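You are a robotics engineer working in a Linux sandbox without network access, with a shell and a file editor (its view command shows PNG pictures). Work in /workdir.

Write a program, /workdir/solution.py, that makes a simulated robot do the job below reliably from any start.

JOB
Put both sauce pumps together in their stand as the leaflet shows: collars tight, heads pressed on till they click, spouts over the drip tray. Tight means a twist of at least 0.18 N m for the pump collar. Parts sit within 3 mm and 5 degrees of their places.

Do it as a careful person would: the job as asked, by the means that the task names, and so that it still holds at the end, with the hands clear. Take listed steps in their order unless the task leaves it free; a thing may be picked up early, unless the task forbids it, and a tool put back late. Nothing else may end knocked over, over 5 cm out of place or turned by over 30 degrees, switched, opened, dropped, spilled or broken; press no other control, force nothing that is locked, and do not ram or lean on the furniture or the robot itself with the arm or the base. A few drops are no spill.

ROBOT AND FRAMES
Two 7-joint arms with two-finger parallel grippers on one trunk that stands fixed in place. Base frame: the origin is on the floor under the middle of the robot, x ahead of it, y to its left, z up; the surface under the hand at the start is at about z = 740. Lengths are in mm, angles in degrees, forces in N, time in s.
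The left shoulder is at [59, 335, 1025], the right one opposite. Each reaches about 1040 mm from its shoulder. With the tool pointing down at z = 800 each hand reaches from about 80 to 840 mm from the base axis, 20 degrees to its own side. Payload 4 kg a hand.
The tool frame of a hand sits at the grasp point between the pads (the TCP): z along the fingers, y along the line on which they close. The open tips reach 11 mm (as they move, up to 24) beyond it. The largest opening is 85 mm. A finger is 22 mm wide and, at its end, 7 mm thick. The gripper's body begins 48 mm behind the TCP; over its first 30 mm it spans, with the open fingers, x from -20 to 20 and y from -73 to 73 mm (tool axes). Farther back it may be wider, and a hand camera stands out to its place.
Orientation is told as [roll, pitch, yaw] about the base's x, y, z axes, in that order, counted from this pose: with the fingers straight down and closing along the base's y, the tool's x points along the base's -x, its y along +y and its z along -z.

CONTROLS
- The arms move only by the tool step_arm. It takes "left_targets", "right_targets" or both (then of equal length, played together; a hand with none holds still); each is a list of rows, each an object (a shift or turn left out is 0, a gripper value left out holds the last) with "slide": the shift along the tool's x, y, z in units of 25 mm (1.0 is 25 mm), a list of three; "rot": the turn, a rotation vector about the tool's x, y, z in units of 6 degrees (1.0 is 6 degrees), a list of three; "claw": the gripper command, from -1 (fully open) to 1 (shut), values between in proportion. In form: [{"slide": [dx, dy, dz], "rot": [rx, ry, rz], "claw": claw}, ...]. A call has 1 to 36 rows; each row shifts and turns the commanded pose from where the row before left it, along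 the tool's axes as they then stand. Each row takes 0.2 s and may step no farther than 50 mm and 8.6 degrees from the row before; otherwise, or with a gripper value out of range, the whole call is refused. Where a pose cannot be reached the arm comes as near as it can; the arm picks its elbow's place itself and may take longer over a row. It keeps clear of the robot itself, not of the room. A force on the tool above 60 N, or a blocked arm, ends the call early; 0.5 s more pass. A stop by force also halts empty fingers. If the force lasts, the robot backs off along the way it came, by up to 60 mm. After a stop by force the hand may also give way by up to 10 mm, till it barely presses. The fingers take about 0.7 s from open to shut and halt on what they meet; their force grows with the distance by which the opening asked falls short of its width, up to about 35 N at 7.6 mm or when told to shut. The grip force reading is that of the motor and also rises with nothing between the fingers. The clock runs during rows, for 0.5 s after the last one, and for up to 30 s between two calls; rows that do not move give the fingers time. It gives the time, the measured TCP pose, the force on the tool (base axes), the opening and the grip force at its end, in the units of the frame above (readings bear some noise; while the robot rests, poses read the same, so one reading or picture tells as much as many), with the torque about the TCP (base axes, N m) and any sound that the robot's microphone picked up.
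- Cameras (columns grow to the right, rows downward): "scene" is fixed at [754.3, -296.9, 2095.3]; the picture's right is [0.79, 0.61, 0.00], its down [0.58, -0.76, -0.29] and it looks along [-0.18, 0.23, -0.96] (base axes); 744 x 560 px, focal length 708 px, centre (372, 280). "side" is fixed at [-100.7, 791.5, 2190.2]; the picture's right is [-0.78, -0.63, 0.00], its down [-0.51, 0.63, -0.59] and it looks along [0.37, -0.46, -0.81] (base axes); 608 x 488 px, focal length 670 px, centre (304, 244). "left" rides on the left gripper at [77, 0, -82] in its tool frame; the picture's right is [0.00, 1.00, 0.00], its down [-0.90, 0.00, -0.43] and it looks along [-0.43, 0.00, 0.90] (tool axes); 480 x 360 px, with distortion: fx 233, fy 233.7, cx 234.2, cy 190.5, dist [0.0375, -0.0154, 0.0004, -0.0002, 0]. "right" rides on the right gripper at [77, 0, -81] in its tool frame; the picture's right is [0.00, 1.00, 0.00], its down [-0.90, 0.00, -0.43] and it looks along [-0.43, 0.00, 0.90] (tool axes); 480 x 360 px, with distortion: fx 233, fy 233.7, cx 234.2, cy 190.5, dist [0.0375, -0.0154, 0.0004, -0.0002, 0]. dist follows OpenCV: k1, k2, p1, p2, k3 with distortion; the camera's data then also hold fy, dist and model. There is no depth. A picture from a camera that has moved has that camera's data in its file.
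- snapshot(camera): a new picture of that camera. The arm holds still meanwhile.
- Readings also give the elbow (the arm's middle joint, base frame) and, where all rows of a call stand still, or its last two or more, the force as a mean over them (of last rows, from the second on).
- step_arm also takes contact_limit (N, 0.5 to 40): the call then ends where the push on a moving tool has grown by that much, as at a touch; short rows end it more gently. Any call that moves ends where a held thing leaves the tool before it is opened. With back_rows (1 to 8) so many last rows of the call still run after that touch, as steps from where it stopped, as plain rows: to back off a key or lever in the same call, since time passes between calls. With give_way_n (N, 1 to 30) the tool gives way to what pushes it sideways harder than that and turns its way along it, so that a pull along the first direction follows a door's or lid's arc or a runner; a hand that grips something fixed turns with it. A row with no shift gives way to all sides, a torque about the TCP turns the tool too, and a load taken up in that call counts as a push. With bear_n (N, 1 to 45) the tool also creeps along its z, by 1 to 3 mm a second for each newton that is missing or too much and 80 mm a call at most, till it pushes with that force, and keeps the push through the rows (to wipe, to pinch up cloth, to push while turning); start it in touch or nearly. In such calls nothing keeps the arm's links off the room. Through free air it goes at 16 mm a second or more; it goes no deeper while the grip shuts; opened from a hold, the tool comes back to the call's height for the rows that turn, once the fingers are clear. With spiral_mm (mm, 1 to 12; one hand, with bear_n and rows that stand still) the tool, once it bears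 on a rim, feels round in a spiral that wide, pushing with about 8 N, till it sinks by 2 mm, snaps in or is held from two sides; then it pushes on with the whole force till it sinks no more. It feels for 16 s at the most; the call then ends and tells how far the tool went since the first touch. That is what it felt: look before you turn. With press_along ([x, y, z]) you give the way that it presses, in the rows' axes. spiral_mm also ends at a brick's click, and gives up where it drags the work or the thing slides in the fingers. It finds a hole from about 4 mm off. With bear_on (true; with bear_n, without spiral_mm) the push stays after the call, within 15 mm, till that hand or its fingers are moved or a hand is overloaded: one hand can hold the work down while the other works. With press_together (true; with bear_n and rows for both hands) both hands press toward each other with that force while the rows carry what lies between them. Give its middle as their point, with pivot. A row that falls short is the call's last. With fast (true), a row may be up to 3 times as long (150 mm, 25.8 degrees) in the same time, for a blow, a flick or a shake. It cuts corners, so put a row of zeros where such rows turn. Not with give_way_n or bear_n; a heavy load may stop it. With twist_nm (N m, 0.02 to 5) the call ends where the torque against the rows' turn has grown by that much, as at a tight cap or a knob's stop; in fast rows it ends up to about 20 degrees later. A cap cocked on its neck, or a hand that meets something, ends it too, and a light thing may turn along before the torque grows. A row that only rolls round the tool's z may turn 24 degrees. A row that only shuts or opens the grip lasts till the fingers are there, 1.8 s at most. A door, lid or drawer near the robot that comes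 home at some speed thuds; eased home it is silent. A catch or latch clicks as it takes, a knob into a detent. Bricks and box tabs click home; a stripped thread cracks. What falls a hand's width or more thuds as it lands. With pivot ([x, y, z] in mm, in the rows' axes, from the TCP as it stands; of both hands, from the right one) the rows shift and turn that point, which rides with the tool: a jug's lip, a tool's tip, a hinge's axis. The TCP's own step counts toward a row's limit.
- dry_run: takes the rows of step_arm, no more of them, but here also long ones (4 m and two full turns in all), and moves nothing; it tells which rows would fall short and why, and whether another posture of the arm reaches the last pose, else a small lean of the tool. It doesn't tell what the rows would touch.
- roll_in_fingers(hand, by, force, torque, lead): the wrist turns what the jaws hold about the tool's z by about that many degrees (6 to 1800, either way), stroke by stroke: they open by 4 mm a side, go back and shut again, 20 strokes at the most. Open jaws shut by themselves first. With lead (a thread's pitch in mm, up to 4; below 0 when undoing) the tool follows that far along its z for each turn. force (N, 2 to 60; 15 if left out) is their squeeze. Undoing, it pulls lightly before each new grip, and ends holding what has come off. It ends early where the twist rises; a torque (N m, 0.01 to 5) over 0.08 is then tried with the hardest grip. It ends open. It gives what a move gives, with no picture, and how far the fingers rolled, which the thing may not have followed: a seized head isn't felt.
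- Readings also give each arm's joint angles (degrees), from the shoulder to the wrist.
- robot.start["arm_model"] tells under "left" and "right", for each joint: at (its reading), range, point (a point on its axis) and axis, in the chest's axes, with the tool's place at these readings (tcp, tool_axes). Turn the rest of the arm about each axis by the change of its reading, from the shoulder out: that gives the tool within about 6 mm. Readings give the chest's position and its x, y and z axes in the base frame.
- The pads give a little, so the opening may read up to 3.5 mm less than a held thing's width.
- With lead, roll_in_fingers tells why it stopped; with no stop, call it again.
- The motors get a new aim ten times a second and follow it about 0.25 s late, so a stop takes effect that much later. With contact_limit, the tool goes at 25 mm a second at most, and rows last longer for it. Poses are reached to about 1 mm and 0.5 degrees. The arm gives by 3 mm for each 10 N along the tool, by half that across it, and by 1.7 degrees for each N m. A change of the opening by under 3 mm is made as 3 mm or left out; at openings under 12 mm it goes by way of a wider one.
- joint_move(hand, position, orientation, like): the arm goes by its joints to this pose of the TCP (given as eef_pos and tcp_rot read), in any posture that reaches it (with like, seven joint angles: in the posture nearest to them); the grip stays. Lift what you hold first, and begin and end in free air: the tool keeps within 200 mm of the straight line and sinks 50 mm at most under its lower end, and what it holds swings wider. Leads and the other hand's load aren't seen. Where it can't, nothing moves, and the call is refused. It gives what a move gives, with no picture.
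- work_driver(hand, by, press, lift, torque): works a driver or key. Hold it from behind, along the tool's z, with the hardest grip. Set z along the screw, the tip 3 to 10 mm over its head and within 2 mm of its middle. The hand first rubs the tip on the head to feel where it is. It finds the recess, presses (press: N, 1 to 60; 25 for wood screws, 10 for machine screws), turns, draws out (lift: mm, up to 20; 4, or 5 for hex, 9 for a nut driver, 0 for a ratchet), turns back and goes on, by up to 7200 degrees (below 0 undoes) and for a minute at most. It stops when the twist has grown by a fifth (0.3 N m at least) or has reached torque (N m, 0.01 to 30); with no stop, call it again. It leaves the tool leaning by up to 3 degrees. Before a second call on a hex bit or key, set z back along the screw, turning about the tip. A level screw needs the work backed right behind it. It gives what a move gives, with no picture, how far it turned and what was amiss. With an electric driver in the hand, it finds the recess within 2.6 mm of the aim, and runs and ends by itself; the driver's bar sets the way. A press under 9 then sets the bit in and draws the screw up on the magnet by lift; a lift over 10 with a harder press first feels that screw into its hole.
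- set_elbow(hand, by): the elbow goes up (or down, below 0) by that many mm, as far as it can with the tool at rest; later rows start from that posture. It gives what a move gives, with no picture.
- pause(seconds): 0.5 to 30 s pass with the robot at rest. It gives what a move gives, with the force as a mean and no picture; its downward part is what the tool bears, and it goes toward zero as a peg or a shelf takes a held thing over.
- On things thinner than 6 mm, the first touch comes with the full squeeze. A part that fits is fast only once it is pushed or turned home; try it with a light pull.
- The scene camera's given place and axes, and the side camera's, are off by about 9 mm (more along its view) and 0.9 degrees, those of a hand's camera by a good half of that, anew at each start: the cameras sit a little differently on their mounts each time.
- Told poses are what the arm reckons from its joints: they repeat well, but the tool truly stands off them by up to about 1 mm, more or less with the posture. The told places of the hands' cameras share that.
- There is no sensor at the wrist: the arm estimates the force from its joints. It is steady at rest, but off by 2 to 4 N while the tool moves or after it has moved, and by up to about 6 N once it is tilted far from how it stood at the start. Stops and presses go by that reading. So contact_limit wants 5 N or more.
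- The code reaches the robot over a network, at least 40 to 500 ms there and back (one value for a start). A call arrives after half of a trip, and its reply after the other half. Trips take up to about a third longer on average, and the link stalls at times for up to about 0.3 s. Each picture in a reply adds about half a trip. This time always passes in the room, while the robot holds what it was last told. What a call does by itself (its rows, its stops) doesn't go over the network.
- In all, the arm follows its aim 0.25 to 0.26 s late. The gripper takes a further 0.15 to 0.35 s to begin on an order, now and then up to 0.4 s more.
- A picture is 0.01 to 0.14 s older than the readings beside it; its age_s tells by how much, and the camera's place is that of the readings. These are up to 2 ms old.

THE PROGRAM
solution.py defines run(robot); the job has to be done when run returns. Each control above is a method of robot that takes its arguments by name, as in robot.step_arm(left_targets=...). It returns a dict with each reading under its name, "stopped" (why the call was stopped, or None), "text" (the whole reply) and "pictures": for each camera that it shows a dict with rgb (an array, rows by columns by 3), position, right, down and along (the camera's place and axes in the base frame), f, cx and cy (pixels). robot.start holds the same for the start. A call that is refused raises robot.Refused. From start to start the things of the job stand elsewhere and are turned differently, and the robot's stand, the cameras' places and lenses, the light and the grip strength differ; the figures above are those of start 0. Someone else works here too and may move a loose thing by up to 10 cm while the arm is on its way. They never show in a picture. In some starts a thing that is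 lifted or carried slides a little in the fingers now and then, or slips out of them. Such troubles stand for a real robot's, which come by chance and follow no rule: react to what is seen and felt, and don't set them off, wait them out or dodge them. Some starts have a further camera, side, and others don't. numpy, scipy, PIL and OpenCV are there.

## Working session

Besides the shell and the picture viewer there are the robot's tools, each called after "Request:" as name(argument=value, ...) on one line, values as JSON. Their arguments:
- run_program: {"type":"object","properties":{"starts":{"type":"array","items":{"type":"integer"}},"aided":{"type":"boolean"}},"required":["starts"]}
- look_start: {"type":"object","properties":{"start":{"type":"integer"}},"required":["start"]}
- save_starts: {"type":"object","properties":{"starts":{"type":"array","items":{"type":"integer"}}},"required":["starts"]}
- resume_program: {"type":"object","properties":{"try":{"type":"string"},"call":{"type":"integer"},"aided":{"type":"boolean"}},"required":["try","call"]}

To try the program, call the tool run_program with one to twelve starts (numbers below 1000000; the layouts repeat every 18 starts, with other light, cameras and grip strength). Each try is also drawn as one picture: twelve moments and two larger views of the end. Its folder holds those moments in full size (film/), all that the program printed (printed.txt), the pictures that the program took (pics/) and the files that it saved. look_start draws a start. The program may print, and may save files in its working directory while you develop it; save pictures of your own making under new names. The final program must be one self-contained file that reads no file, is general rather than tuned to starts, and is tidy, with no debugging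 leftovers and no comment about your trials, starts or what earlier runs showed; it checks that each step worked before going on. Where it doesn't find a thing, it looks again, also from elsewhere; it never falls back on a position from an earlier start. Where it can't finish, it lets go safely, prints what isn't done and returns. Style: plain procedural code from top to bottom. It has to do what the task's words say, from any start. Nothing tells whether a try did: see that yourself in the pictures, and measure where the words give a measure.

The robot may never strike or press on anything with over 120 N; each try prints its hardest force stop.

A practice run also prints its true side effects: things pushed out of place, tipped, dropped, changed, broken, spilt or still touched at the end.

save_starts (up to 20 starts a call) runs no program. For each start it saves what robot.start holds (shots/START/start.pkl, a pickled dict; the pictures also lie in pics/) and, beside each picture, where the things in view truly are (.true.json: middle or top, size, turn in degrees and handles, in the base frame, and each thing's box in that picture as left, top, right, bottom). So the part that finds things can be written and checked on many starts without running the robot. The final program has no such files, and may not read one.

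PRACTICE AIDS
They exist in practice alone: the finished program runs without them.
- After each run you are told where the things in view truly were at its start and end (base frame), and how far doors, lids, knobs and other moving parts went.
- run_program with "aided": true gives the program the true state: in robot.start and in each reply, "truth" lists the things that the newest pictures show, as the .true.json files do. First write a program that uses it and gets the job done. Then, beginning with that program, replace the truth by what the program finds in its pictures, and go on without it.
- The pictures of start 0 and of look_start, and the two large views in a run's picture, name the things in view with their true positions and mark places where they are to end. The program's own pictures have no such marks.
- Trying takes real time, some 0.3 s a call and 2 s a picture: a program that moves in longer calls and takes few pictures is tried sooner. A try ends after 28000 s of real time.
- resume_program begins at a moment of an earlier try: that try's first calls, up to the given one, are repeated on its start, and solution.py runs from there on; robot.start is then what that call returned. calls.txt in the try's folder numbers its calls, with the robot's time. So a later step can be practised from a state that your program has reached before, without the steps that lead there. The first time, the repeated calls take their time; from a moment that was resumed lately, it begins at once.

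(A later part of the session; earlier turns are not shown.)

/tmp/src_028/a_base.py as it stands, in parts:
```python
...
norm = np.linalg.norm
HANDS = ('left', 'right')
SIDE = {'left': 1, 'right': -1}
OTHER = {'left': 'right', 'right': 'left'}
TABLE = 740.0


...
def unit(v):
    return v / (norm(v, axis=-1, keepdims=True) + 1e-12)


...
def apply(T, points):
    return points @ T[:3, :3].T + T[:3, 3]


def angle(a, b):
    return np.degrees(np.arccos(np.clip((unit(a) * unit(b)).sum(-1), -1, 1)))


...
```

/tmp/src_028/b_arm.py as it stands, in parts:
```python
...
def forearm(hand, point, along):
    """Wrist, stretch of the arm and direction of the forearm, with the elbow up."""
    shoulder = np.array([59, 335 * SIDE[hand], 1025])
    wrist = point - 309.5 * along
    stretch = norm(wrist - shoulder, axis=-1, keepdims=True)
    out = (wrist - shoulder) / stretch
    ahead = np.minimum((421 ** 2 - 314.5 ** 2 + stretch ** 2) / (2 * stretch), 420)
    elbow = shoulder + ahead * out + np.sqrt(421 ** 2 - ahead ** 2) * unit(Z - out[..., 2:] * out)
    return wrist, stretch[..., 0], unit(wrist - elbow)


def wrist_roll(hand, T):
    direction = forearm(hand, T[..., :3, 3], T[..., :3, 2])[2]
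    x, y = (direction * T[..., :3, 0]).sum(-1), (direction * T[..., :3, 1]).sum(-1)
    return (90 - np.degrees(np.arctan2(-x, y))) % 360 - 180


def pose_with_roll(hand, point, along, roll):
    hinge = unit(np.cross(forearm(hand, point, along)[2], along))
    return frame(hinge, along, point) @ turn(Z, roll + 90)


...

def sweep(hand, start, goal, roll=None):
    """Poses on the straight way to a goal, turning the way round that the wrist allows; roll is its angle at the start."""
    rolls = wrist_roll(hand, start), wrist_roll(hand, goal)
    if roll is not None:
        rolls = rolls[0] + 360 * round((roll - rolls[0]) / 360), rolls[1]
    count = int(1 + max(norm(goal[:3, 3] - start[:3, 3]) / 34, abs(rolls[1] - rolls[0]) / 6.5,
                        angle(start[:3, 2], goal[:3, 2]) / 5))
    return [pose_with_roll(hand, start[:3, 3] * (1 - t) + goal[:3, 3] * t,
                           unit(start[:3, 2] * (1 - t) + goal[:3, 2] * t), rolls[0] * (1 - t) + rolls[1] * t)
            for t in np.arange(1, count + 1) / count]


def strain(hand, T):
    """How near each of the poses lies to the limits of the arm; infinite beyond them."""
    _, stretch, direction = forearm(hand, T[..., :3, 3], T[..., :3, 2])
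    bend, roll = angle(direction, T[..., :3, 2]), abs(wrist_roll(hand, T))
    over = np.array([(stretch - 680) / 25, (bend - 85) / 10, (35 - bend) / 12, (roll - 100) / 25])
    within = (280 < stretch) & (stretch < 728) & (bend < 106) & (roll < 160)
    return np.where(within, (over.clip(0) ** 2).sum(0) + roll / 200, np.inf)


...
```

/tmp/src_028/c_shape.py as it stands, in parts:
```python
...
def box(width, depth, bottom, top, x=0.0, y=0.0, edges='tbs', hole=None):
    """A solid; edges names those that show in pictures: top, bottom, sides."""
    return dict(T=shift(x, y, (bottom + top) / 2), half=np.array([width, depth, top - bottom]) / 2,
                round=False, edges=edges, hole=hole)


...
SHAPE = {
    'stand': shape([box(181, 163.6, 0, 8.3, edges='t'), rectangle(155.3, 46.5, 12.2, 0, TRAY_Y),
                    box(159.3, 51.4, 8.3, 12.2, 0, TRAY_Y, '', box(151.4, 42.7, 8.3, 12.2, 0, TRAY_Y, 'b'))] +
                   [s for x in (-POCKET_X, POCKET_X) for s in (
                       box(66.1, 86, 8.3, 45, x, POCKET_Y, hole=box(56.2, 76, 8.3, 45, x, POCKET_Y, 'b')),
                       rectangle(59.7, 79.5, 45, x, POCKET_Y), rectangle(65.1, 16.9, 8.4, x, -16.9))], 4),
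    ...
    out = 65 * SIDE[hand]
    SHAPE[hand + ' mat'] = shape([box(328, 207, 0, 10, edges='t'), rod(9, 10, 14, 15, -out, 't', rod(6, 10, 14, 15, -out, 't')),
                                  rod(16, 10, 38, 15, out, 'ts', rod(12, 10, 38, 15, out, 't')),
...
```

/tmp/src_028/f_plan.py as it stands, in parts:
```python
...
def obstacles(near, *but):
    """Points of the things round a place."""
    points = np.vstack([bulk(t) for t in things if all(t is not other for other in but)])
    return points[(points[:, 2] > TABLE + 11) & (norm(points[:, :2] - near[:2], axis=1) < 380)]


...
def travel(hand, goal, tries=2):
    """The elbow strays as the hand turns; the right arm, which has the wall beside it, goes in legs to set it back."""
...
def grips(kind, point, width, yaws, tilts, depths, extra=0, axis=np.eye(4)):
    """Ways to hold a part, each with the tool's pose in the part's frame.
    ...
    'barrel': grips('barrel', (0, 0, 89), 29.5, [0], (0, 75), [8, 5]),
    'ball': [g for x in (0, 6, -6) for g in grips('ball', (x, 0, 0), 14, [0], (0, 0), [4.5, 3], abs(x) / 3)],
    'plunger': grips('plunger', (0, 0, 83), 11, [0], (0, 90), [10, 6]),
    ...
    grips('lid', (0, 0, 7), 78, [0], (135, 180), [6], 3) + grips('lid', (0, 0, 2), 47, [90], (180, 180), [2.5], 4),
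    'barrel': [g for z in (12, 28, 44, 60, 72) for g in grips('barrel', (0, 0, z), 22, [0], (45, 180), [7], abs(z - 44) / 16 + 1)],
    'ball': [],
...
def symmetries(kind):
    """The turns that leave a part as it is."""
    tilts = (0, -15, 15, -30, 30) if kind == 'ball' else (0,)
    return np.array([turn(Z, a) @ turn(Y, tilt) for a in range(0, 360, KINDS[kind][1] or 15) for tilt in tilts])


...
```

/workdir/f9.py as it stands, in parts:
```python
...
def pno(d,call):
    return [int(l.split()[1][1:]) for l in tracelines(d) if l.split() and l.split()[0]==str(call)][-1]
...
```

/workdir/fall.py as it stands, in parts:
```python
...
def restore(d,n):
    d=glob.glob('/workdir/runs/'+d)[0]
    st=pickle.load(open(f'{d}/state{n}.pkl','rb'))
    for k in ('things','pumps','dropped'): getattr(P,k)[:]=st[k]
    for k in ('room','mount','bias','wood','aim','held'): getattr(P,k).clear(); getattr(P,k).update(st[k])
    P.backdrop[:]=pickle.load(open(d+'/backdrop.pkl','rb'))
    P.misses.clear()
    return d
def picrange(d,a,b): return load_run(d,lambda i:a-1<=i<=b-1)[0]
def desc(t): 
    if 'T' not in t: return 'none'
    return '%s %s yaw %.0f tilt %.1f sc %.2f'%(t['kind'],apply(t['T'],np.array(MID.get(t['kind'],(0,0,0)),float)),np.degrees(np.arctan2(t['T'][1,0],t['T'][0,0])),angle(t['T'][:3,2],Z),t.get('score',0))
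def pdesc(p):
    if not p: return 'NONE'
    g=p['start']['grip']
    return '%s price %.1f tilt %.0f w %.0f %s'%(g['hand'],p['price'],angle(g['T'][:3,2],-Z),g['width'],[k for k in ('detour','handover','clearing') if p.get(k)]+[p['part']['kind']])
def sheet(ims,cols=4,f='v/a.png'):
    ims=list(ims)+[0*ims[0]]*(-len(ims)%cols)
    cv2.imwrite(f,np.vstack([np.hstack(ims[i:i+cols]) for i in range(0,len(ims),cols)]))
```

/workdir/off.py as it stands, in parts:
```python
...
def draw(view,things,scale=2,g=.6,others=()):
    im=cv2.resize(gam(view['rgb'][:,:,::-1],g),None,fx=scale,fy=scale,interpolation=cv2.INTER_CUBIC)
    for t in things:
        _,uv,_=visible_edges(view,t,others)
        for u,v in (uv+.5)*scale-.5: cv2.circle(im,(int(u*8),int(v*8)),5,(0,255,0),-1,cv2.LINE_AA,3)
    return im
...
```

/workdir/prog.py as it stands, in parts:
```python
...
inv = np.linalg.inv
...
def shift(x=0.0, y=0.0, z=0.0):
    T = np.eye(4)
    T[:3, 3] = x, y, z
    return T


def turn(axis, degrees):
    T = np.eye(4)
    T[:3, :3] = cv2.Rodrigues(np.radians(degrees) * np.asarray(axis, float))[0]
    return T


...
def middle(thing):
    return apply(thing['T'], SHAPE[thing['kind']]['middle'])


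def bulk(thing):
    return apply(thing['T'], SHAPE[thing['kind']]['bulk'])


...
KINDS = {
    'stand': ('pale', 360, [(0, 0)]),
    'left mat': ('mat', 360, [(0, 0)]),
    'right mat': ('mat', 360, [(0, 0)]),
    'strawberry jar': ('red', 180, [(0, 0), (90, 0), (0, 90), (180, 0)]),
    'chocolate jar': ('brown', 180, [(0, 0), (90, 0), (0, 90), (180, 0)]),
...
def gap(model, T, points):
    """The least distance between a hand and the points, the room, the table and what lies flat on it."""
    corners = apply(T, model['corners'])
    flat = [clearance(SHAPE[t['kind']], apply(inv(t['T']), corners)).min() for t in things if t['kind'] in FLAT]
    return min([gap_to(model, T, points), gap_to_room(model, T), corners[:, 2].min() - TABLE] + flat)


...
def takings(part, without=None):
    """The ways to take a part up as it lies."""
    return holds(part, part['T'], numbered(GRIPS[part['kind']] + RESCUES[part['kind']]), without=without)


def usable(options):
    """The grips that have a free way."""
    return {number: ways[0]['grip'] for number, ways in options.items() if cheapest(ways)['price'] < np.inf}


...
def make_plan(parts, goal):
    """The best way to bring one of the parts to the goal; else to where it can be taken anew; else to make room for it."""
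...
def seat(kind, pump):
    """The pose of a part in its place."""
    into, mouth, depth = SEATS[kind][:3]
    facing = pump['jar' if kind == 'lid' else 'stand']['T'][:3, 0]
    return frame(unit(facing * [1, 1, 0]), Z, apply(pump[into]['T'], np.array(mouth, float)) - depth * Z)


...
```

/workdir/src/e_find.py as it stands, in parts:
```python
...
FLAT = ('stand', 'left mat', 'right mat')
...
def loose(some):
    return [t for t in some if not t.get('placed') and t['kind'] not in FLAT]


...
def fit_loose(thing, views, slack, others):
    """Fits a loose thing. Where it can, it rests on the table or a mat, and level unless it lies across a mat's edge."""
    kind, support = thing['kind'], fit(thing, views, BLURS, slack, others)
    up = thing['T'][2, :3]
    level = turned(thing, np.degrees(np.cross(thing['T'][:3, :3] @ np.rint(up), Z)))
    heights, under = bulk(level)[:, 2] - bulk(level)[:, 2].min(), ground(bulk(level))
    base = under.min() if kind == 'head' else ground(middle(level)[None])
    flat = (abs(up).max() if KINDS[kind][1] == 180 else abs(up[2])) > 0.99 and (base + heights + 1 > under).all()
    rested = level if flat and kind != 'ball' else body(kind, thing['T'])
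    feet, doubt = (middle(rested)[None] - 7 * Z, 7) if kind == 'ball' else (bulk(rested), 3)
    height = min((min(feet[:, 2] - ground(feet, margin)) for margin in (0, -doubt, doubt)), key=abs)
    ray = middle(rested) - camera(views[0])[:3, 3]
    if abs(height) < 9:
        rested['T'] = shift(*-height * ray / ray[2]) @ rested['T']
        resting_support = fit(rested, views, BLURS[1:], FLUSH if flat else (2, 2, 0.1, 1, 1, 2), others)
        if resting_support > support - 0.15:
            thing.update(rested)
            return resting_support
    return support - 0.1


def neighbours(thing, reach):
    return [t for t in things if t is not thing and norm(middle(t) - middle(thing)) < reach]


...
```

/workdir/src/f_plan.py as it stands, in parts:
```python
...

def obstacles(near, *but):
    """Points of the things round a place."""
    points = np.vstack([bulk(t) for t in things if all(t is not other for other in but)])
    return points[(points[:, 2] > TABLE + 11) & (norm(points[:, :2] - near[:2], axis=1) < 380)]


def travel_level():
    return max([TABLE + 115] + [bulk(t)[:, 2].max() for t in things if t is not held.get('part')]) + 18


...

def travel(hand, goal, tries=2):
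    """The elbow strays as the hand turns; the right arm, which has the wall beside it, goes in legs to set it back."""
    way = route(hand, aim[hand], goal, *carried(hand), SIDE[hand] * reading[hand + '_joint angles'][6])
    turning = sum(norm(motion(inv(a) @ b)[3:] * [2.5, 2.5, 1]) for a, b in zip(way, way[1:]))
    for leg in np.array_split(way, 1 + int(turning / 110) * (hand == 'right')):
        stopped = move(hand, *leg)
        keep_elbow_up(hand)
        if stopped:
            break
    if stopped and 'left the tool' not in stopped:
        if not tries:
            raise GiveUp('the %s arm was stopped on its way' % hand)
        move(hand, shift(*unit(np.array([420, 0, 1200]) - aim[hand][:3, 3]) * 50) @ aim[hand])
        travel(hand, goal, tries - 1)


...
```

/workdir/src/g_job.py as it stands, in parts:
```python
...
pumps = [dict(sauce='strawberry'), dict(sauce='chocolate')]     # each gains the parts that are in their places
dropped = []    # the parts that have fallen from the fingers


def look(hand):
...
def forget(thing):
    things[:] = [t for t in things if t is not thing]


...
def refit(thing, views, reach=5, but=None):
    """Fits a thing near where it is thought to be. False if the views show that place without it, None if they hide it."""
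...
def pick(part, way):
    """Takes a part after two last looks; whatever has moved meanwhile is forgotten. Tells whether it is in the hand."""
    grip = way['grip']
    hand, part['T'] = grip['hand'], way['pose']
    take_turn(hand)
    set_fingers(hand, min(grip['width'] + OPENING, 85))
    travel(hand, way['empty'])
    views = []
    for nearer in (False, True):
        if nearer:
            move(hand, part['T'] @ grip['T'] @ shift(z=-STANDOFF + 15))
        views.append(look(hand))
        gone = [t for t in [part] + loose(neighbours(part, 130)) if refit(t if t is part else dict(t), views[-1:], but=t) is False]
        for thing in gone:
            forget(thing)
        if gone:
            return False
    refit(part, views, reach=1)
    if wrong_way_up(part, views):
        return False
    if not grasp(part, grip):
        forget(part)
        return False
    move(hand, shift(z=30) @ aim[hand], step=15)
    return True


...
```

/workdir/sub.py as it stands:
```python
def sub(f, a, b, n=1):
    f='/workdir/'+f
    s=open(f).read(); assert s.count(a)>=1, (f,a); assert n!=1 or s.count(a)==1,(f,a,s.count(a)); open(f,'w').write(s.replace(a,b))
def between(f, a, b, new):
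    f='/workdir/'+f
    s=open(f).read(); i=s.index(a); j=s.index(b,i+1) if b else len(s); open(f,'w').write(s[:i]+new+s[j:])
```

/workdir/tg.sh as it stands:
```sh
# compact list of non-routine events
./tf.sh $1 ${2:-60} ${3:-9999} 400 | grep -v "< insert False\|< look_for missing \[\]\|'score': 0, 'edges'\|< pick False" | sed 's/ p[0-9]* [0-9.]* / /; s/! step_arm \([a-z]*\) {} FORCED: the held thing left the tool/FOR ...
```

```bash
cd /workdir && cat sub.py && cat t40.py && cat f9.py && cat f25.py && cat res.py && ls runs | tail -30 && cat dev.py
```

```text
def sub(f, a, b, n=1):
    f='/workdir/'+f
    s=open(f).read(); assert s.count(a)>=1, (f,a); assert n!=1 or s.count(a)==1,(f,a,s.count(a)); open(f,'w').write(s.replace(a,b))
def between(f, a, b, new):
    f='/workdir/'+f
    s=open(f).read(); i=s.index(a); j=s.index(b,i+1) if b else len(s); open(f,'w').write(s[:i]+new+s[j:])
from f9 import *
for d in sorted(glob.glob('runs/02[2-9]_*')+glob.glob('runs/0[3-9]*')):
    if int(d[5:8])<int(sys.argv[1]): continue
    fs=glob.glob(d+'/state*.pkl')
    if not fs: continue
    wall=pickle.load(open(fs[0],'rb'))['room']['wall']
    L=pickle.load(open(d+'/log.pkl','rb')); out=[]
    for i,(n,k,r) in enumerate(L):
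        if 'right_elbow' in r:
            P.reading.update(r); T=P.tool('right'); w,_,dr=forearm('right',T[:3,3],T[:3,2]); e=w-314.5*dr
            out.append((r['right_elbow'][1]-wall,i,r['right_elbow'],e.round(),T[:3,3].round(),T[:3,2].round(1),'BLOCKED' if 'blocked' in str(r.get('stopped')) else ''))
    m=min(out,key=lambda o:o[0]); print(d[5:],'wall',wall,*m,[o[1] for o in out if o[-1]])
from fall import *
def tracelines(d): return [l for l in open(glob.glob('runs/'+d)[0]+'/trace.txt',errors='ignore')]
def pno(d,call):
    return [int(l.split()[1][1:]) for l in tracelines(d) if l.split() and l.split()[0]==str(call)][-1]
def state_before(d,call):
    return max(n for n in (int(re.findall(r'state(\d+)',f)[0]) for f in glob.glob('runs/'+d+'/state*.pkl')) if n<=call)
import re
def at(d,call,npics,kind):
    p=pno(d,call); full=restore(d,state_before(d,call)); V=picrange(full,p-npics+1,p)
    tr=[q for v in V for q in v['truth'] if KIND.get(q['name'])==kind]
    for t in loose(things):
        if t['kind']==kind and not any(norm(apply(t['T'],np.array(MID[kind],float))-q['centre'])<5 for q in tr): forget(t)
    P.dropped.append(kind)
    return V
if __name__=='__main__':
    ims=[]
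    for d,call,n,kind in [('025_start209',601,7,'head'),('025_start209',668,7,'head'),('025_start210',211,7,'barrel'),('025_start210',232,7,'barrel'),('025_start211',619,14,'head'),('025_start209',774,7,'head')]:
        V=at(d,call,n,kind); t=find(kind,V,{}); S=showing(V,t); print(desc(t),t['edges'],len(S))
        ims.append(zoom(S[0],middle(t),(400,300),2,things=[t]))
    V=at('025_start209',732,17,'head'); t=body('head',shift(437,-94,763))
    ims+=[zoom(v,(437,-94,763),(400,300),2.5) for v in showing(V,t)[:2]]
    sheet(ims,4)
from f9 import *
C=[]
for d,c1,c2 in [('028_start224',706,713),('028_start229',564,572),('030_start241',725,733),('030_start241',750,758),('030_start242',621,629)]:
    V=at(d,c2,pno(d,c2)-pno(d,c1)+7,'tray')
    q=[q for v in V for q in v['truth'] if q['name']=='drip tray'][-1]; t=truth_body(q); t['T'][2,3]=740+10*(q['centre'][2]>755)
    S=showing(V,t); 
    for v in S: v['cam']=camera(v)
    fit(t,S,(1,1,.7),(.5,.5,.01,.01,.01,.5)); C.append((t,S,dict(mount)))
def support(solid):
    P.SHAPE['x']=shape([solid],3); r=[]
    for t,S,m in C:
        mount.update(m)
        for v in S:
            p,pix,n=visible_edges(v,body('x',t['T']))
            if len(p)>5: r.append(np.c_[p,np.minimum(match_edges(v,pix,n,.5)[1],1)])
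    r=np.vstack(r); h=solid['half']
    return r[abs(abs(r[:,1])-h[1])<.01,3].mean(), r[abs(abs(r[:,0])-h[0])<.01,3].mean()
print('long edges: rows z, cols half width',np.arange(12,22.1,.5))
for z in (15,16,17,18,19,20): print(z,np.round([support(rectangle(130,2*w,z))[0] for w in np.arange(12,22.1,.5)],2))
print('ends',np.arange(66,77,.5))
for z in (15,16,17,18,19,20): print(z,np.round([support(rectangle(2*w,30,z))[1] for w in np.arange(66,77,.5)],2))
# res.py kind index run...: writes resume.json for the index-th install of kind in these runs
import sys,json,glob,re
kind,idx=sys.argv[1],int(sys.argv[2]); out=[]
for r in sys.argv[3:]:
    d=glob.glob('/workdir/runs/'+r)[0]
    l=[x.split() for x in open(d+'/trace.txt',errors='ignore') if '== install' in x and kind in x][idx]
    out.append([d,int(l[0]),float(l[2])]); print(d,l[0],l[2])
json.dump(out,open('/workdir/resume.json','w'))
027_start219
027_start220
027_start221
028_start222
028_start223
028_start224
028_start225
028_start226
028_start227
028_start228
028_start229
028_start230
029_start231
029_start232
029_start233
029_start234
029_start235
029_start236
029_start237
029_start238
029_start239
030_start240
030_start241
030_start242
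030_start243
030_start244
030_start245
030_start246
030_start247
030_start248


# ======== development wrapper
import pickle, time as _time, os as _os, json as _json, traceback as _tb
np.set_printoptions(suppress=True, linewidth=200, precision=1)
_run = run
LOG = []
INHAND = []
_TR = open('trace.txt', 'w')
_S = dict(depth=0, pics=0, truth=[], base=0, resumed=False)
_KIND = {'pump stand':'stand','jar lid':'lid','pump barrel':'barrel','valve ball':'ball','pump plunger':'plunger','pump collar':'collar','pump head':'head','drip tray':'tray','strawberry jar':'strawberry jar','chocolate jar':'chocolate jar'}
_MID = {'stand':(0,0,22.5),'lid':(0,0,12),'barrel':(0,0,46.5),'ball':(0,0,0),'plunger':(0,0,51),'collar':(0,0,13.3),'head':(0,-36,13.3),'tray':(0,0,9.5),'strawberry jar':(0,0,39),'chocolate jar':(0,0,39)}
def _n(): return len(LOG) - 1 + _S['base']
def tr(*a, out=False):
    s = '%4d p%-3d %6.1f ' % (_n(), _S['pics'], reading.get('time', 0)) + '  ' * _S['depth'] + ' '.join(str(x) for x in a)
    _TR.write(s + '\n'); _TR.flush()
    if out: print(s)
def _d(t):
    if t is None or 'T' not in t: return str(t)
    k = t['kind']; c = apply(t['T'], np.array(_MID.get(k, (0, 0, 0)), float))
    yaw = np.degrees(np.arctan2(t['T'][1, 0], t['T'][0, 0]))
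    s = '%s %s yaw %.0f tilt %.1f sc %.2f' % (k, c, yaw, angle(t['T'][:3, 2], Z), t.get('score', 0))
    c2 = [q for q in _S['truth'] or [] if _KIND.get(q['name']) == k]
    if c2:
        q = min(c2, key=lambda q: norm(np.array(q['centre']) - c))
        s += ' | err %s tyaw %s ttilt %s' % (c - q['centre'], q.get('yaw'), q.get('tilt'))
    return s
def _forced(rb, kw):
    h = held['hand']; rows = kw.get(h + '_targets')
    if not rows or len(rows) < 6: return rb.step_arm(**kw)
    k = int(_S['rng'].integers(1, min(12, len(rows) - 2))); _S['drop'] = False
    r = rb.step_arm(**{h + '_targets': rows[:k] + [dict(rows[k], claw=-1.0)] + rows[k + 1:k + 3]})
    r = dict(r, **rb.step_arm(**{h + '_targets': [{'claw': 1.0}, {}]})); r['stopped'] = 'FORCED: the held thing left the tool'
    return r
_pk = pick
def pick(part, way):
    r = _pk(part, way)
    if r and _os.path.exists('/workdir/force.json') and _S.get('fresh'):
        _S['fresh'] = False
        _S['drop'] = _S['rng'].random() < _json.load(open('/workdir/force.json')).get(part['kind'].split()[-1], 0)
    return r
def _wrap(rb):
    class W:
        start = rb.start
        Refused = rb.Refused
        def __getattr__(self, name):
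            def f(**kw):
                r = _forced(rb, kw) if name == 'step_arm' and _S.get('drop') and held else getattr(rb, name)(**kw)
                LOG.append((name, kw, {k: ({c: {a: b for a, b in p.items() if a != 'rgb'} for c, p in v.items()} if k == 'pictures' else v) for k, v in r.items()}))
                if name == 'snapshot':
                    _S['pics'] += 1
                    _S['truth'] = r.get('truth', [])
                txt = r.get('text', '')
                heard = [l for l in txt.split('\n') if 'heard' in l]
                if r.get('stopped') or heard or name in ('roll_in_fingers', 'set_elbow') or 'bear_n' in kw:
                    h = kw.get('hand') or ('left' if 'left_targets' in kw else 'right')
                    tr('!', name, h, {k: v for k, v in kw.items() if 'targets' not in k and k not in ('hand', 'press_along')}, str(r.get('stopped'))[:90], heard, r.get(h + '_eef_pos'), 'F', r.get(h + '_contact_force'), 'w', r.get(h + '_width'))
                return r
            return f
    return W()
def _trace(name, before=None, after=None):
    g = globals(); f = g[name]
    def w(*a, **k):
        if before: tr('>', name, before(*a, **k))
        _S['depth'] += 1; c = _time.process_time()
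        try: r = f(*a, **k)
        finally: _S['depth'] -= 1
        if after: tr('<', name, after(r, *a, **k), '' if _time.process_time() - c < 2 else 'cpu %.0f' % (_time.process_time() - c))
        return r
    g[name] = w
def _plan(p):
    if not p: return 'NONE'
    g = p['start']['grip']
    return '%s price %.1f tilt %.0f w %.0f %s at %s' % (g['hand'], p['price'], angle(g['T'][:3, 2], -Z), g['width'], 'CLEARING DETOUR ' + p['part']['kind'] if p.get('clearing') else 'DETOUR' if p.get('detour') else 'HANDOVER' if p.get('handover') else '', middle(p['part']))
_trace('refit', None, lambda r, t, *a, **k: '%s %s' % (r, _d(t)))
_trace('search', None, lambda r, *a: _d(r))
_trace('comb', None, lambda r, k, p, *a: '%s edges %s at %s' % (_d(r), r['edges'], p))
_trace('make_plan', None, lambda r, *a: _plan(r))
_f0 = fit_in_hand
def fit_in_hand(*a, **k):
    h0 = held['sits'].copy(); r = _f0(*a, **k); c = SHAPE[held['part']['kind']]['middle']
    INHAND.append((_S['pics'], held['part']['kind'], h0, held['point'], held['sits'].copy()))
    tr('in hand', 'moved(tool)', apply(held['sits'], c) - apply(h0, c), motion(held['sits'] @ inv(h0))[3:], 'w', reading[held['hand'] + '_width'], _d(held['part']))
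    return r
for _name in ('pick', 'insert', 'tighten', 'put_down', 'ball_inside', 'in_place'):
    _trace(_name, lambda *a, **k: '', lambda r, *a, **k: str(r) + ' w %s %s' % (reading['left_width'], reading['right_width']))
_trace('aim_spout', None, lambda r, p: _d(p['head']))
_fs, _ww = follow_stand, wrong_way_up
def follow_stand(*a):
    r = _fs(*a)
    if r: tr('STAND MOVED', _d(things[0]), out=True)
    return r
def wrong_way_up(part, views):
    r = _ww(part, views)
    if r: tr('WRONG WAY UP, now', _d(part), out=True)
    return r
_trace('unscrew', lambda *a: '')
_trace('look_for', lambda *a, **k: 'missing %s' % missing(), lambda r, *a, **k: 'missing %s' % missing())
_trace('hand_over', lambda *a: '', lambda r, *a: str(held.get('hand')))
_trace('calibrate_cameras', None, lambda r: _d(r) + ' ' + str([mount[h][:3, 3] for h in HANDS] + [bias[h][:3, 3] for h in HANDS]))
_STATE = ('things', 'room', 'mount', 'bias', 'wood', 'aim', 'held', 'pumps', 'backdrop', 'dropped')
_install = install
def install(kind, pump):
    if _S['resumed'] and kind.split()[-1] in pump: return
    pickle.dump({k: globals()[k] for k in _STATE if k != 'backdrop'}, open('state%d.pkl' % _n(), 'wb'))
    if not _os.path.exists('backdrop.pkl'): pickle.dump([{k: v[k] for k in ('hand', 'K', 'own', 'tool', 'paints', 'lines', 'rgb', 'fingers')} for v in backdrop], open('backdrop.pkl', 'wb'))
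    tr('== install', kind)
    n, t = _n(), reading['time']; _S['fresh'] = True
    _install(kind, pump)
    _S['sum'] = _S.get('sum', '') + ' %s:%d' % (kind[:3], reading['time'] - t)
def run(rb):
    global prepare
    t0 = _time.time(); _S['rng'] = np.random.default_rng(int(abs(sum(rb.start['left_eef_pos']) + sum(rb.start['right_eef_pos'])) * 10) + int(np.asarray(rb.start['pictures']['scene']['rgb']).sum() % 9973) if 'scene' in rb.start.get('pictures', {}) else 1)
    LOG.append(('start', {}, {k: v for k, v in rb.start.items() if k != 'pictures'}))
    if rb.start['time'] > 1 and _os.path.exists('/workdir/resume.json'):
        d, n, _ = min(_json.load(open('/workdir/resume.json')), key=lambda e: abs(e[2] - rb.start['time']))
        st = pickle.load(open('%s/state%d.pkl' % (d, n), 'rb'))
        st['backdrop'] = pickle.load(open(d + '/backdrop.pkl', 'rb'))
        _S['base'], _S['resumed'] = n, True
        def prepare():
            globals().update(st)
            for p, s in zip(pumps, ('strawberry', 'chocolate')): p['sauce'] = s
    try:
        _run(_wrap(rb))
    except Exception:
        tr(_tb.format_exc()); raise
    finally:
        pickle.dump(LOG, open('log.pkl', 'wb')); pickle.dump(INHAND, open('inhand.pkl', 'wb'))
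        print(_S.get('sum', ''), '| real', round(_time.time() - t0), 'cpu', round(_time.process_time()), 'calls', len(LOG))
```

```bash
cd /workdir && cat > p1.py <<'EOF'
from sub import *
sub('src/c_shape.py','box(328, 207, 0, 10','box(329, 209, 0, 10')
between('src/f_plan.py','def obstacles(','def travel_level','''def obstacles(near, *but):
    """Points of the things round a place, and of the rims of the flat ones close to it."""
    points = np.vstack([bulk(t) for t in things if all(t is not other for other in but)])
    rims = np.vstack([apply(t['T'], p) for t in things if t['kind'] in FLAT for p, _ in SHAPE[t['kind']]['creases'][:4]])
    return np.vstack([points[(points[:, 2] > TABLE + 11) & (norm(points[:, :2] - near[:2], axis=1) < 380)],
                      rims[norm(rims - near, axis=1) < 110]])


''')
sub('src/g_job.py',"""dropped = []    # the parts that have fallen from the fingers
""","""dropped = []    # the parts that have fallen from the fingers
alarms = []     # where a part has seemed gone; one that is found at such a place again was only hard to see
""")
sub('src/g_job.py',"""        gone = [t for t in [part] + loose(neighbours(part, 130)) if refit(t if t is part else dict(t), views[-1:], but=t) is False]
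        for thing in gone:
            forget(thing)
""","""        gone = [t for t in [part] + loose(neighbours(part, 130)) if refit(t if t is part else dict(t), views[-1:], but=t) is False
                and all(norm(middle(t) - place) > 4 for place in alarms)]
        for thing in gone:
            alarms.append(middle(thing))
            forget(thing)
""")
between('src/b_arm.py','def sweep(','def strain(','''def sweep(hand, start, goal, roll=None):
    """Poses on the way to a goal, turning the way round that the wrist allows; roll is its angle at the start.

    The way is straight but for a bow forward where the wrist would come close to the shoulder.
    """
    rolls = wrist_roll(hand, start), wrist_roll(hand, goal)
    if roll is not None:
        rolls = rolls[0] + 360 * round((roll - rolls[0]) / 360), rolls[1]
    count = int(1 + max(norm(goal[:3, 3] - start[:3, 3]) / 34, abs(rolls[1] - rolls[0]) / 6.5,
                        angle(start[:3, 2], goal[:3, 2]) / 5))
    t = np.linspace(0, 1, count + 1)[:, None]
    points, alongs = start[:3, 3] * (1 - t) + goal[:3, 3] * t, unit(start[:3, 2] * (1 - t) + goal[:3, 2] * t)
    x, y, _ = (forearm(hand, points, alongs)[0] - SHOULDER[hand]).T
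    least = min(300, *np.hypot(x, y)[[0, -1]])
    points[:, 0] += (np.sqrt((least ** 2 - y ** 2).clip(0)) - abs(x)).clip(0)
    return [pose_with_roll(hand, *pose) for pose in zip(points, alongs, np.linspace(*rolls, count + 1))][1:]


''')
sub('src/b_arm.py',"""    shoulder = np.array([59, 335 * SIDE[hand], 1025])
    wrist = point - 309.5 * along
""","""    shoulder, wrist = SHOULDER[hand], point - 309.5 * along
""")
sub('src/a_base.py',"""TABLE = 740.0
""","""SHOULDER = {hand: np.array([59, 335 * SIDE[hand], 1025]) for hand in HANDS}
TABLE = 740.0
""")
sub('src/f_plan.py','def travel(hand, goal, tries=2)','def travel(hand, goal, tries=4)')
sub('src/e_find.py',"""abs(up[2])) > 0.99 and (base + heights + 1 > under).all()
""","""abs(up[2])) > (0.97 if kind == 'tray' else 0.99)
    flat = flat and (base + heights + 1 > under).all()
""")
EOF
python3 p1.py && cat fall.py off.py build.sh && ./tg.sh runs/030_start243 | tail -20
```

```text
# offline: restore the state of a run at an install, and its later pictures
from off import *
def restore(d,n):
    d=glob.glob('/workdir/runs/'+d)[0]
    st=pickle.load(open(f'{d}/state{n}.pkl','rb'))
    for k in ('things','pumps','dropped'): getattr(P,k)[:]=st[k]
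    for k in ('room','mount','bias','wood','aim','held'): getattr(P,k).clear(); getattr(P,k).update(st[k])
    P.backdrop[:]=pickle.load(open(d+'/backdrop.pkl','rb'))
    P.misses.clear()
    return d
def picrange(d,a,b): return load_run(d,lambda i:a-1<=i<=b-1)[0]
def desc(t): 
    if 'T' not in t: return 'none'
    return '%s %s yaw %.0f tilt %.1f sc %.2f'%(t['kind'],apply(t['T'],np.array(MID.get(t['kind'],(0,0,0)),float)),np.degrees(np.arctan2(t['T'][1,0],t['T'][0,0])),angle(t['T'][:3,2],Z),t.get('score',0))
def pdesc(p):
    if not p: return 'NONE'
    g=p['start']['grip']
    return '%s price %.1f tilt %.0f w %.0f %s'%(g['hand'],p['price'],angle(g['T'][:3,2],-Z),g['width'],[k for k in ('detour','handover','clearing') if p.get(k)]+[p['part']['kind']])
def sheet(ims,cols=4,f='v/a.png'):
    ims=list(ims)+[0*ims[0]]*(-len(ims)%cols)
    cv2.imwrite(f,np.vstack([np.hstack(ims[i:i+cols]) for i in range(0,len(ims),cols)]))
# offline helpers: load program pieces and recorded runs
import glob,pickle,json,time,sys,os
src=''.join(open(f).read()+'\n' for f in sorted(glob.glob('/workdir/src/*.py')))
open('/workdir/prog.py','w').write(src)
import prog as P
from prog import *
from mont import mont,gam
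KIND={'pump stand':'stand','jar lid':'lid','pump barrel':'barrel','valve ball':'ball','pump plunger':'plunger','pump collar':'collar','pump head':'head','drip tray':'tray','strawberry jar':'strawberry jar','chocolate jar':'chocolate jar'}
MID={'stand':(0,0,22.5),'lid':(0,0,12),'barrel':(0,0,46.5),'ball':(0,0,0),'plunger':(0,0,51),'collar':(0,0,13.3),'head':(0,-36,13.3),'tray':(0,0,9.5),'strawberry jar':(0,0,39),'chocolate jar':(0,0,39)}
def rundir(s): return sorted(glob.glob(f'/workdir/runs/*_start{s}'))[-1]
def load_run(d,only=None,make=True):
    L=pickle.load(open(d+'/log.pkl','rb')); files=[f for f in sorted(glob.glob(d+'/pics/*.png')) if not os.path.basename(f).startswith('000')]
    views=[];i=0;truth={}
    for n,k,r in L:
        if n=='snapshot':
            f=files[i]; i+=1; h=k['camera']
            if h in HANDS and (only is None or only(i-1)):
                p=dict(r['pictures'][h]); p['rgb']=cv2.imread(f)[:,:,::-1].copy()
                v=make_view(p,h,P.tool(h),P.reading[h+'_width']); v['file']=f; v['truth']=r.get('truth'); views.append(v)
        elif n!='dry_run': P.reading.update(r)
        for t in r.get('truth',[]):
            if t['name'] in KIND: truth[(t['name'],t['centre'][1]>0 and 'stand' not in t['name'])]=t
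    return views,list(truth.values())
def truth_body(t):
    k=KIND[t['name']]; b=body(k,shift(*t['centre'])@turn(Z,t['yaw'])@shift(*(-np.array(MID[k])))); b['truth']=t
    if k=='stand': b['T'][2,3]=740
    return b
def draw(view,things,scale=2,g=.6,others=()):
    im=cv2.resize(gam(view['rgb'][:,:,::-1],g),None,fx=scale,fy=scale,interpolation=cv2.INTER_CUBIC)
    for t in things:
        _,uv,_=visible_edges(view,t,others)
        for u,v in (uv+.5)*scale-.5: cv2.circle(im,(int(u*8),int(v*8)),5,(0,255,0),-1,cv2.LINE_AA,3)
    return im
def crop(view,thing,size=240,scale=3,others=(),g=.6,things=None):
    im=draw(view,things or [thing],scale,g,others); c=project(view,apply(inv(camera(view))@thing['T'],SHAPE[thing['kind']]['inside'].mean(0)))
    return cv2.getRectSubPix(im,(size,size),tuple(float(x) for x in c*scale))
np.set_printoptions(suppress=True,linewidth=200,precision=2)
def pic(d,n):
    """view of the n-th picture (1-based, as pN in trace) with the mounts of that run"""
    st=pickle.load(open(sorted(glob.glob(d+'/state*.pkl'))[0],'rb')); mount.update(st['mount']); bias.update(st['bias']); wood.update(st['wood'])
    return load_run(d,lambda i:i==n-1)[0][0]
def zoom(v,point,size=300,scale=3,g=.5,things=()):
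    im=draw(v,things,scale,g); c=project(v,apply(inv(camera(v)),np.array(point,float)))
    return cv2.getRectSubPix(im,(size,size) if np.isscalar(size) else size,tuple(float(x) for x in c*scale))
cd /workdir && cat src/*.py dev.py > solution.py && python -m py_compile solution.py && python -m pyflakes solution.py 2>/dev/null | head
 90 search strawberry jar [531 66 780] yaw 91 tilt 90 sc 0.97 | err [ 0 -0 -0] tyaw 91 ttilt 90
 98 comb strawberry jar [531. 66 780] yaw -89 tilt 89 sc 1.02 | err [ 0. -0 -0] tyaw 91 ttilt 90 edges 582 at [525 66 780]
 98 look_for missing ['ball']
 114 search ball [513 116 757. ] yaw 0 tilt 0 sc 1.13 | err [ 0 -0 -0. ] tyaw 77 ttilt 166 
 157 == install lid
 171 refit False stand [539 -10 762] yaw -87 tilt 0 sc 0.22 | err [-5 46 0] tyaw -91 ttilt 0 
 179 STAND MOVED stand [545 -56 762] yaw -91 tilt 0 sc 0.00 | err [0 0 0] tyaw -91 ttilt 0
 209 == install barrel
 219 ! step_arm right {} row 13 (right hand): the held thing left the tool; the commanded pose is now th ['heard: thud'] [572
 221 put_down None
 239 search barrel [ 519 -172 753] yaw -93 tilt 86 sc 0.84 | err [-0 -0 0] tyaw 95 ttilt 87
 249 comb barrel [ 520 -172 754] yaw -93 tilt 86 sc 0.83 | err [ 0 -0 1] tyaw 95 ttilt 87 edges 640 at [ 512 -172 754]
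 268 == install barrel
 268 make_plan NONE
 284 search barrel [ 520 -173 753] yaw -91 tilt 87 sc 0.77 | err [ 0 -1 0] tyaw 95 ttilt 87 
 294 comb barrel [ 519 -172 753] yaw -93 tilt 85 sc 0.82 | err [-0 -0 0] tyaw 95 ttilt 87 edges 552 at [ 513 -173 753]
 294 make_plan NONE
 311 search barrel [ 519 -173 755] yaw -95 tilt 84 sc 0.56 | err [-0 -1 2] tyaw 95 ttilt 87 
 321 comb barrel [ 519 -173. 753] yaw -93 tilt 85 sc 0.83 | err [-0 -1. 0] tyaw 95 ttilt 87 edges 566 at [ 512 -173 755]
 321 make_plan NONE
```

```bash
cd /workdir && cat > f26.py <<'EOF'
from f9 import *
P.feasible=lambda plan:True
d=restore('030_start243',268)
for t in things: print(desc(t), t.get('placed'))
parts=[t for t in loose(things) if t['kind']=='barrel']
pump=[p for p in pumps if 'barrel' not in p][0]
goal=shift(z=9)@seat('barrel',pump)
for part in parts:
    st=takings(part); print(len(st),len(usable(st)))
    best=[]
    for n,ways in st.items():
        for w in ways:
            g=[gap(w['model'],T,w['points']) for T in w['close']]
            best.append((min(g),n,w['grip']['point'],w['tool'][:3,2].round(2),w['strain']))
    for b in sorted(best,key=lambda b:-b[0])[:6]: print(b)
print(pdesc(make_plan(parts,goal)))
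V=picrange(d,pno('030_start243',321)-2,pno('030_start243',321))
sheet([draw(v,[],1.3) for v in V],3)
EOF
rm -f v/a.png; python3 f26.py
```

```text
stand [545.52 -56.8  762.5 ] yaw -91 tilt 0.0 sc 0.00 True
left mat [490.   195.05 739.51] yaw 0 tilt 0.1 sc 0.85 None
right mat [ 490.18 -294.68  740.18] yaw 0 tilt 0.1 sc 0.78 None
chocolate jar [ 581.61 -106.16  787.23] yaw -91 tilt 0.0 sc 0.74 True
tray [ 331.64 -206.73  759.63] yaw 118 tilt 0.0 sc 0.84 None
lid [583.44 -10.88 832.21] yaw -92 tilt 0.0 sc 0.87 True
lid [ 582.01 -105.8   832.22] yaw -90 tilt 0.0 sc 0.70 True
head [ 430.18 -325.78  763.32] yaw 0 tilt 0.0 sc 1.04 None
head [436.09 289.47 758.73] yaw -168 tilt 10.6 sc 0.71 None
collar [ 429.94 -229.87  763.34] yaw 0 tilt 0.0 sc 1.07 None
collar [507.34 318.15 758.77] yaw -0 tilt 16.9 sc 1.06 None
barrel [583.41 -10.62 805.71] yaw -91 tilt 0.0 sc 0.84 True
plunger [586.11 260.24 801.  ] yaw -0 tilt 0.0 sc 0.64 None
plunger [ 450.31 -413.67  791.02] yaw -7 tilt 0.0 sc 0.78 None
ball [ 509.88 -206.87  757.  ] yaw -0 tilt 0.0 sc 1.18 None
strawberry jar [583.33 -10.32 787.24] yaw -91 tilt 0.0 sc 0.81 True
ball [513.52 115.77 757.  ] yaw 0 tilt 0.0 sc 0.72 None
barrel [ 520.15 -172.94  754.25] yaw -93 tilt 86.0 sc 0.83 None
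55 0
(np.float64(-0.09068492810047246), 3, array([ 0.,  0., 89.]), array([ 0.19, -0.  , -0.98]), np.float64(5.493987036847465))
(np.float64(-0.09068492810047246), 43, array([ 0.,  0., 89.]), array([ 0.19, -0.  , -0.98]), np.float64(8.11983173383496))
(np.float64(-0.6625158259303596), 163, array([ 0.,  0., 72.]), array([-0.08, -0.25, -0.97]), np.float64(3.1396957000344647))
(np.float64(-0.6625158259303596), 165, array([ 0.,  0., 72.]), array([-0.08, -0.25, -0.97]), np.float64(6.9112775226869045))
(np.float64(-1.503953893549511), 145, array([ 0.,  0., 60.]), array([-0.08, -0.25, -0.97]), np.float64(2.7602035657407145))
(np.float64(-1.503953893549511), 155, array([ 0.,  0., 60.]), array([-0.08, -0.25, -0.97]), np.float64(6.656544936651715))
NONE
```

View /workdir/v/a.png

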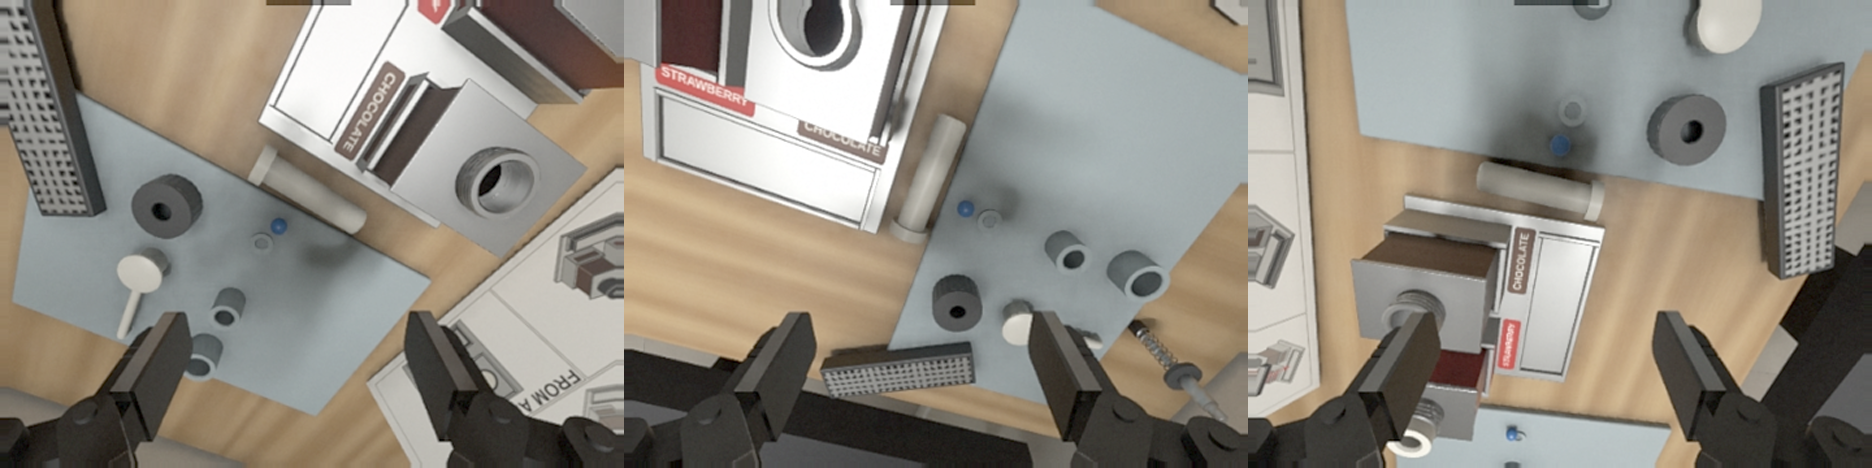

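```bash
cd /workdir && cat > p1.py <<'EOF'
from sub import *
sub('src/f_plan.py',"22, [0], (45, 180), [7], abs(z - 44)","22, [0], (45, 180), [7, 3], abs(z - 44)")
EOF
python3 p1.py; python3 f26.py | tail -8; ./tg.sh runs/030_start240 | grep -n -i -E "ball" | head -30; ls runs/030_start240/state*
```

```text
98 6
(np.float64(1.6719926841622623), 253, array([ 0.,  0., 60.]), array([-0.08, -0.25, -0.97]), np.float64(4.7597569725678115))
(np.float64(1.6719926841622623), 273, array([ 0.,  0., 60.]), array([-0.08, -0.25, -0.97]), np.float64(8.665452380861542))
(np.float64(1.4134508264541523), 295, array([ 0.,  0., 72.]), array([-0.08, -0.25, -0.97]), np.float64(5.139223022944647))
(np.float64(1.4134508264541523), 299, array([ 0.,  0., 72.]), array([-0.08, -0.25, -0.97]), np.float64(8.920098243998943))
(np.float64(1.139854099268689), 295, array([ 0.,  0., 72.]), array([-0.07,  0.01, -1.  ]), np.float64(4.985995071637502))
(np.float64(1.139854099268689), 299, array([ 0.,  0., 72.]), array([-0.07,  0.01, -1.  ]), np.float64(11.424451094631173))
right price 13.7 tilt 90 w 22 ['handover', 'barrel']
16: 63 search ball [ 510 -214 757. ] yaw 0 tilt 0 sc 1.09 | err [-0 0 -0. ] tyaw 8 ttilt 0 
17: 63 search ball [442 351 747. ] yaw 0 tilt 0 sc 1.01 | err [-0 -0 -0. ] tyaw 96 ttilt 0 
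40: 371 == install ball
41: 397 search ball [442 351 747. ] yaw 0 tilt 0 sc 1.00 | err [-0 -0 -0. ] tyaw 96 ttilt 0 
runs/030_start240/state117.pkl
runs/030_start240/state136.pkl
runs/030_start240/state191.pkl
runs/030_start240/state210.pkl
runs/030_start240/state228.pkl
runs/030_start240/state352.pkl
runs/030_start240/state371.pkl
runs/030_start240/state63.pkl
```

```bash
cd /workdir && cat > f27.py <<'EOF'
from f9 import *
P.feasible=lambda plan:True
d=restore('030_start240',371)
for t in things: 
    if t['kind'] in FLAT+('ball',): print(desc(t), t.get('placed'))
parts=[t for t in loose(things) if t['kind']=='ball']
pump=[p for p in pumps if 'ball' not in p][0]
goal=shift(z=90)@seat('ball',pump)
mat=[t for t in things if t['kind']=='left mat'][0]
T0=parts[0]['T'].copy()
print(apply(inv(mat['T']),T0[:3,3]))
for yaw in (0,3,5,7):
  for dy in (0,1.5):
    for part in parts:
        part['T']=shift(y=-dy)@T0@turn(Z,yaw)
        c=time.time(); p=make_plan(parts,goal)
        print(yaw,dy,pdesc(p),round(time.time()-c,1), p and (p['start']['grip']['point'],p['start']['tool'][:3,1],p['start']['tool'][:3,2],gap(p['start']['model'],p['start']['tool'],p['start']['points'])))
EOF
python3 f27.py
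```

```text
stand [510.12 -11.99 762.49] yaw -95 tilt 0.0 sc 0.00 True
left mat [436.58 239.6  739.72] yaw -4 tilt 0.1 sc 0.78 None
right mat [ 439.95 -244.74  739.43] yaw 0 tilt 0.1 sc 0.73 None
ball [551.66  32.27 769.16] yaw -95 tilt 0.0 sc 0.77 True
ball [442.87 351.22 747.  ] yaw 1 tilt 0.1 sc 0.99 None
[ -0.81 111.8    7.19]
0 0 left price 17.1 tilt 0 w 14 ['ball'] 1.3 (array([-6.,  0.,  0.]), array([1.  , 0.01, 0.  ]), array([ 0.,  0., -1.]), np.float64(0.7867095600913672))
0 1.5 NONE 3.8 None
3 0 NONE 3.8 None
3 1.5 NONE 3.7 None
5 0 NONE 3.7 None
5 1.5 NONE 3.7 None
7 0 left price 16.4 tilt 0 w 14 ['ball'] 1.4 (array([-6.,  0.,  0.]), array([ 0.99, -0.13,  0.  ]), array([ 0.,  0., -1.]), np.float64(0.9749500196821828))
7 1.5 NONE 3.8 None
```

```bash
cd /workdir && cat > p1.py <<'EOF'
from sub import *
sub('src/f_plan.py',"for x in (0, 6, -6) for g in grips('ball'","for x in (0, 5, -5, 8, -8) for g in grips('ball'")
sub('src/f_plan.py',"""    tilts = (0, -15, 15, -30, 30) if kind == 'ball' else (0,)
    return np.array([turn(Z, a) @ turn(Y, tilt) for a in range(0, 360, KINDS[kind][1] or 15) for tilt in tilts])
""","""    step, tilts = (8, (0, -15, 15, -30, 30)) if kind == 'ball' else (KINDS[kind][1] or 15, (0,))
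    return np.array([turn(Z, a) @ turn(Y, tilt) for a in range(0, 360, step) for tilt in tilts])
""")
EOF
python3 p1.py; python3 f27.py
```

```text
stand [510.12 -11.99 762.49] yaw -95 tilt 0.0 sc 0.00 True
left mat [436.58 239.6  739.72] yaw -4 tilt 0.1 sc 0.78 None
right mat [ 439.95 -244.74  739.43] yaw 0 tilt 0.1 sc 0.73 None
ball [551.66  32.27 769.16] yaw -95 tilt 0.0 sc 0.77 True
ball [442.87 351.22 747.  ] yaw 1 tilt 0.1 sc 0.99 None
[ -0.81 111.8    7.19]
0 0 left price 12.0 tilt 0 w 14 ['ball'] 4.3 (array([-8.,  0.,  0.]), array([ 1.  , -0.09,  0.  ]), array([ 0.,  0., -1.]), np.float64(3.680454250774517))
0 1.5 left price 14.2 tilt 0 w 14 ['ball'] 3.8 (array([-8.,  0.,  0.]), array([ 1.  , -0.09,  0.  ]), array([ 0.,  0., -1.]), np.float64(2.183497202969818))
3 0 left price 11.8 tilt 0 w 14 ['ball'] 4.2 (array([-8.,  0.,  0.]), array([ 1.  , -0.04,  0.  ]), array([ 0.,  0., -1.]), np.float64(3.845579239086419))
3 1.5 left price 14.0 tilt 0 w 14 ['ball'] 3.8 (array([-8.,  0.,  0.]), array([ 1.  , -0.04,  0.  ]), array([ 0.,  0., -1.]), np.float64(2.348622191281777))
5 0 left price 11.7 tilt 0 w 14 ['ball'] 4.2 (array([8., 0., 0.]), array([-1.  ,  0.08, -0.  ]), array([ 0.,  0., -1.]), np.float64(3.966055661571545))
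5 1.5 left price 13.7 tilt 0 w 14 ['ball'] 3.8 (array([8., 0., 0.]), array([-1.  ,  0.08, -0.  ]), array([ 0.,  0., -1.]), np.float64(2.540076955071754))
7 0 left price 11.9 tilt 0 w 14 ['ball'] 4.1 (array([8., 0., 0.]), array([-1.  ,  0.04, -0.  ]), array([ 0.,  0., -1.]), np.float64(3.845579239086419))
7 1.5 left price 14.0 tilt 0 w 14 ['ball'] 3.7 (array([8., 0., 0.]), array([-1.  ,  0.04, -0.  ]), array([ 0.,  0., -1.]), np.float64(2.348622191281777))
```

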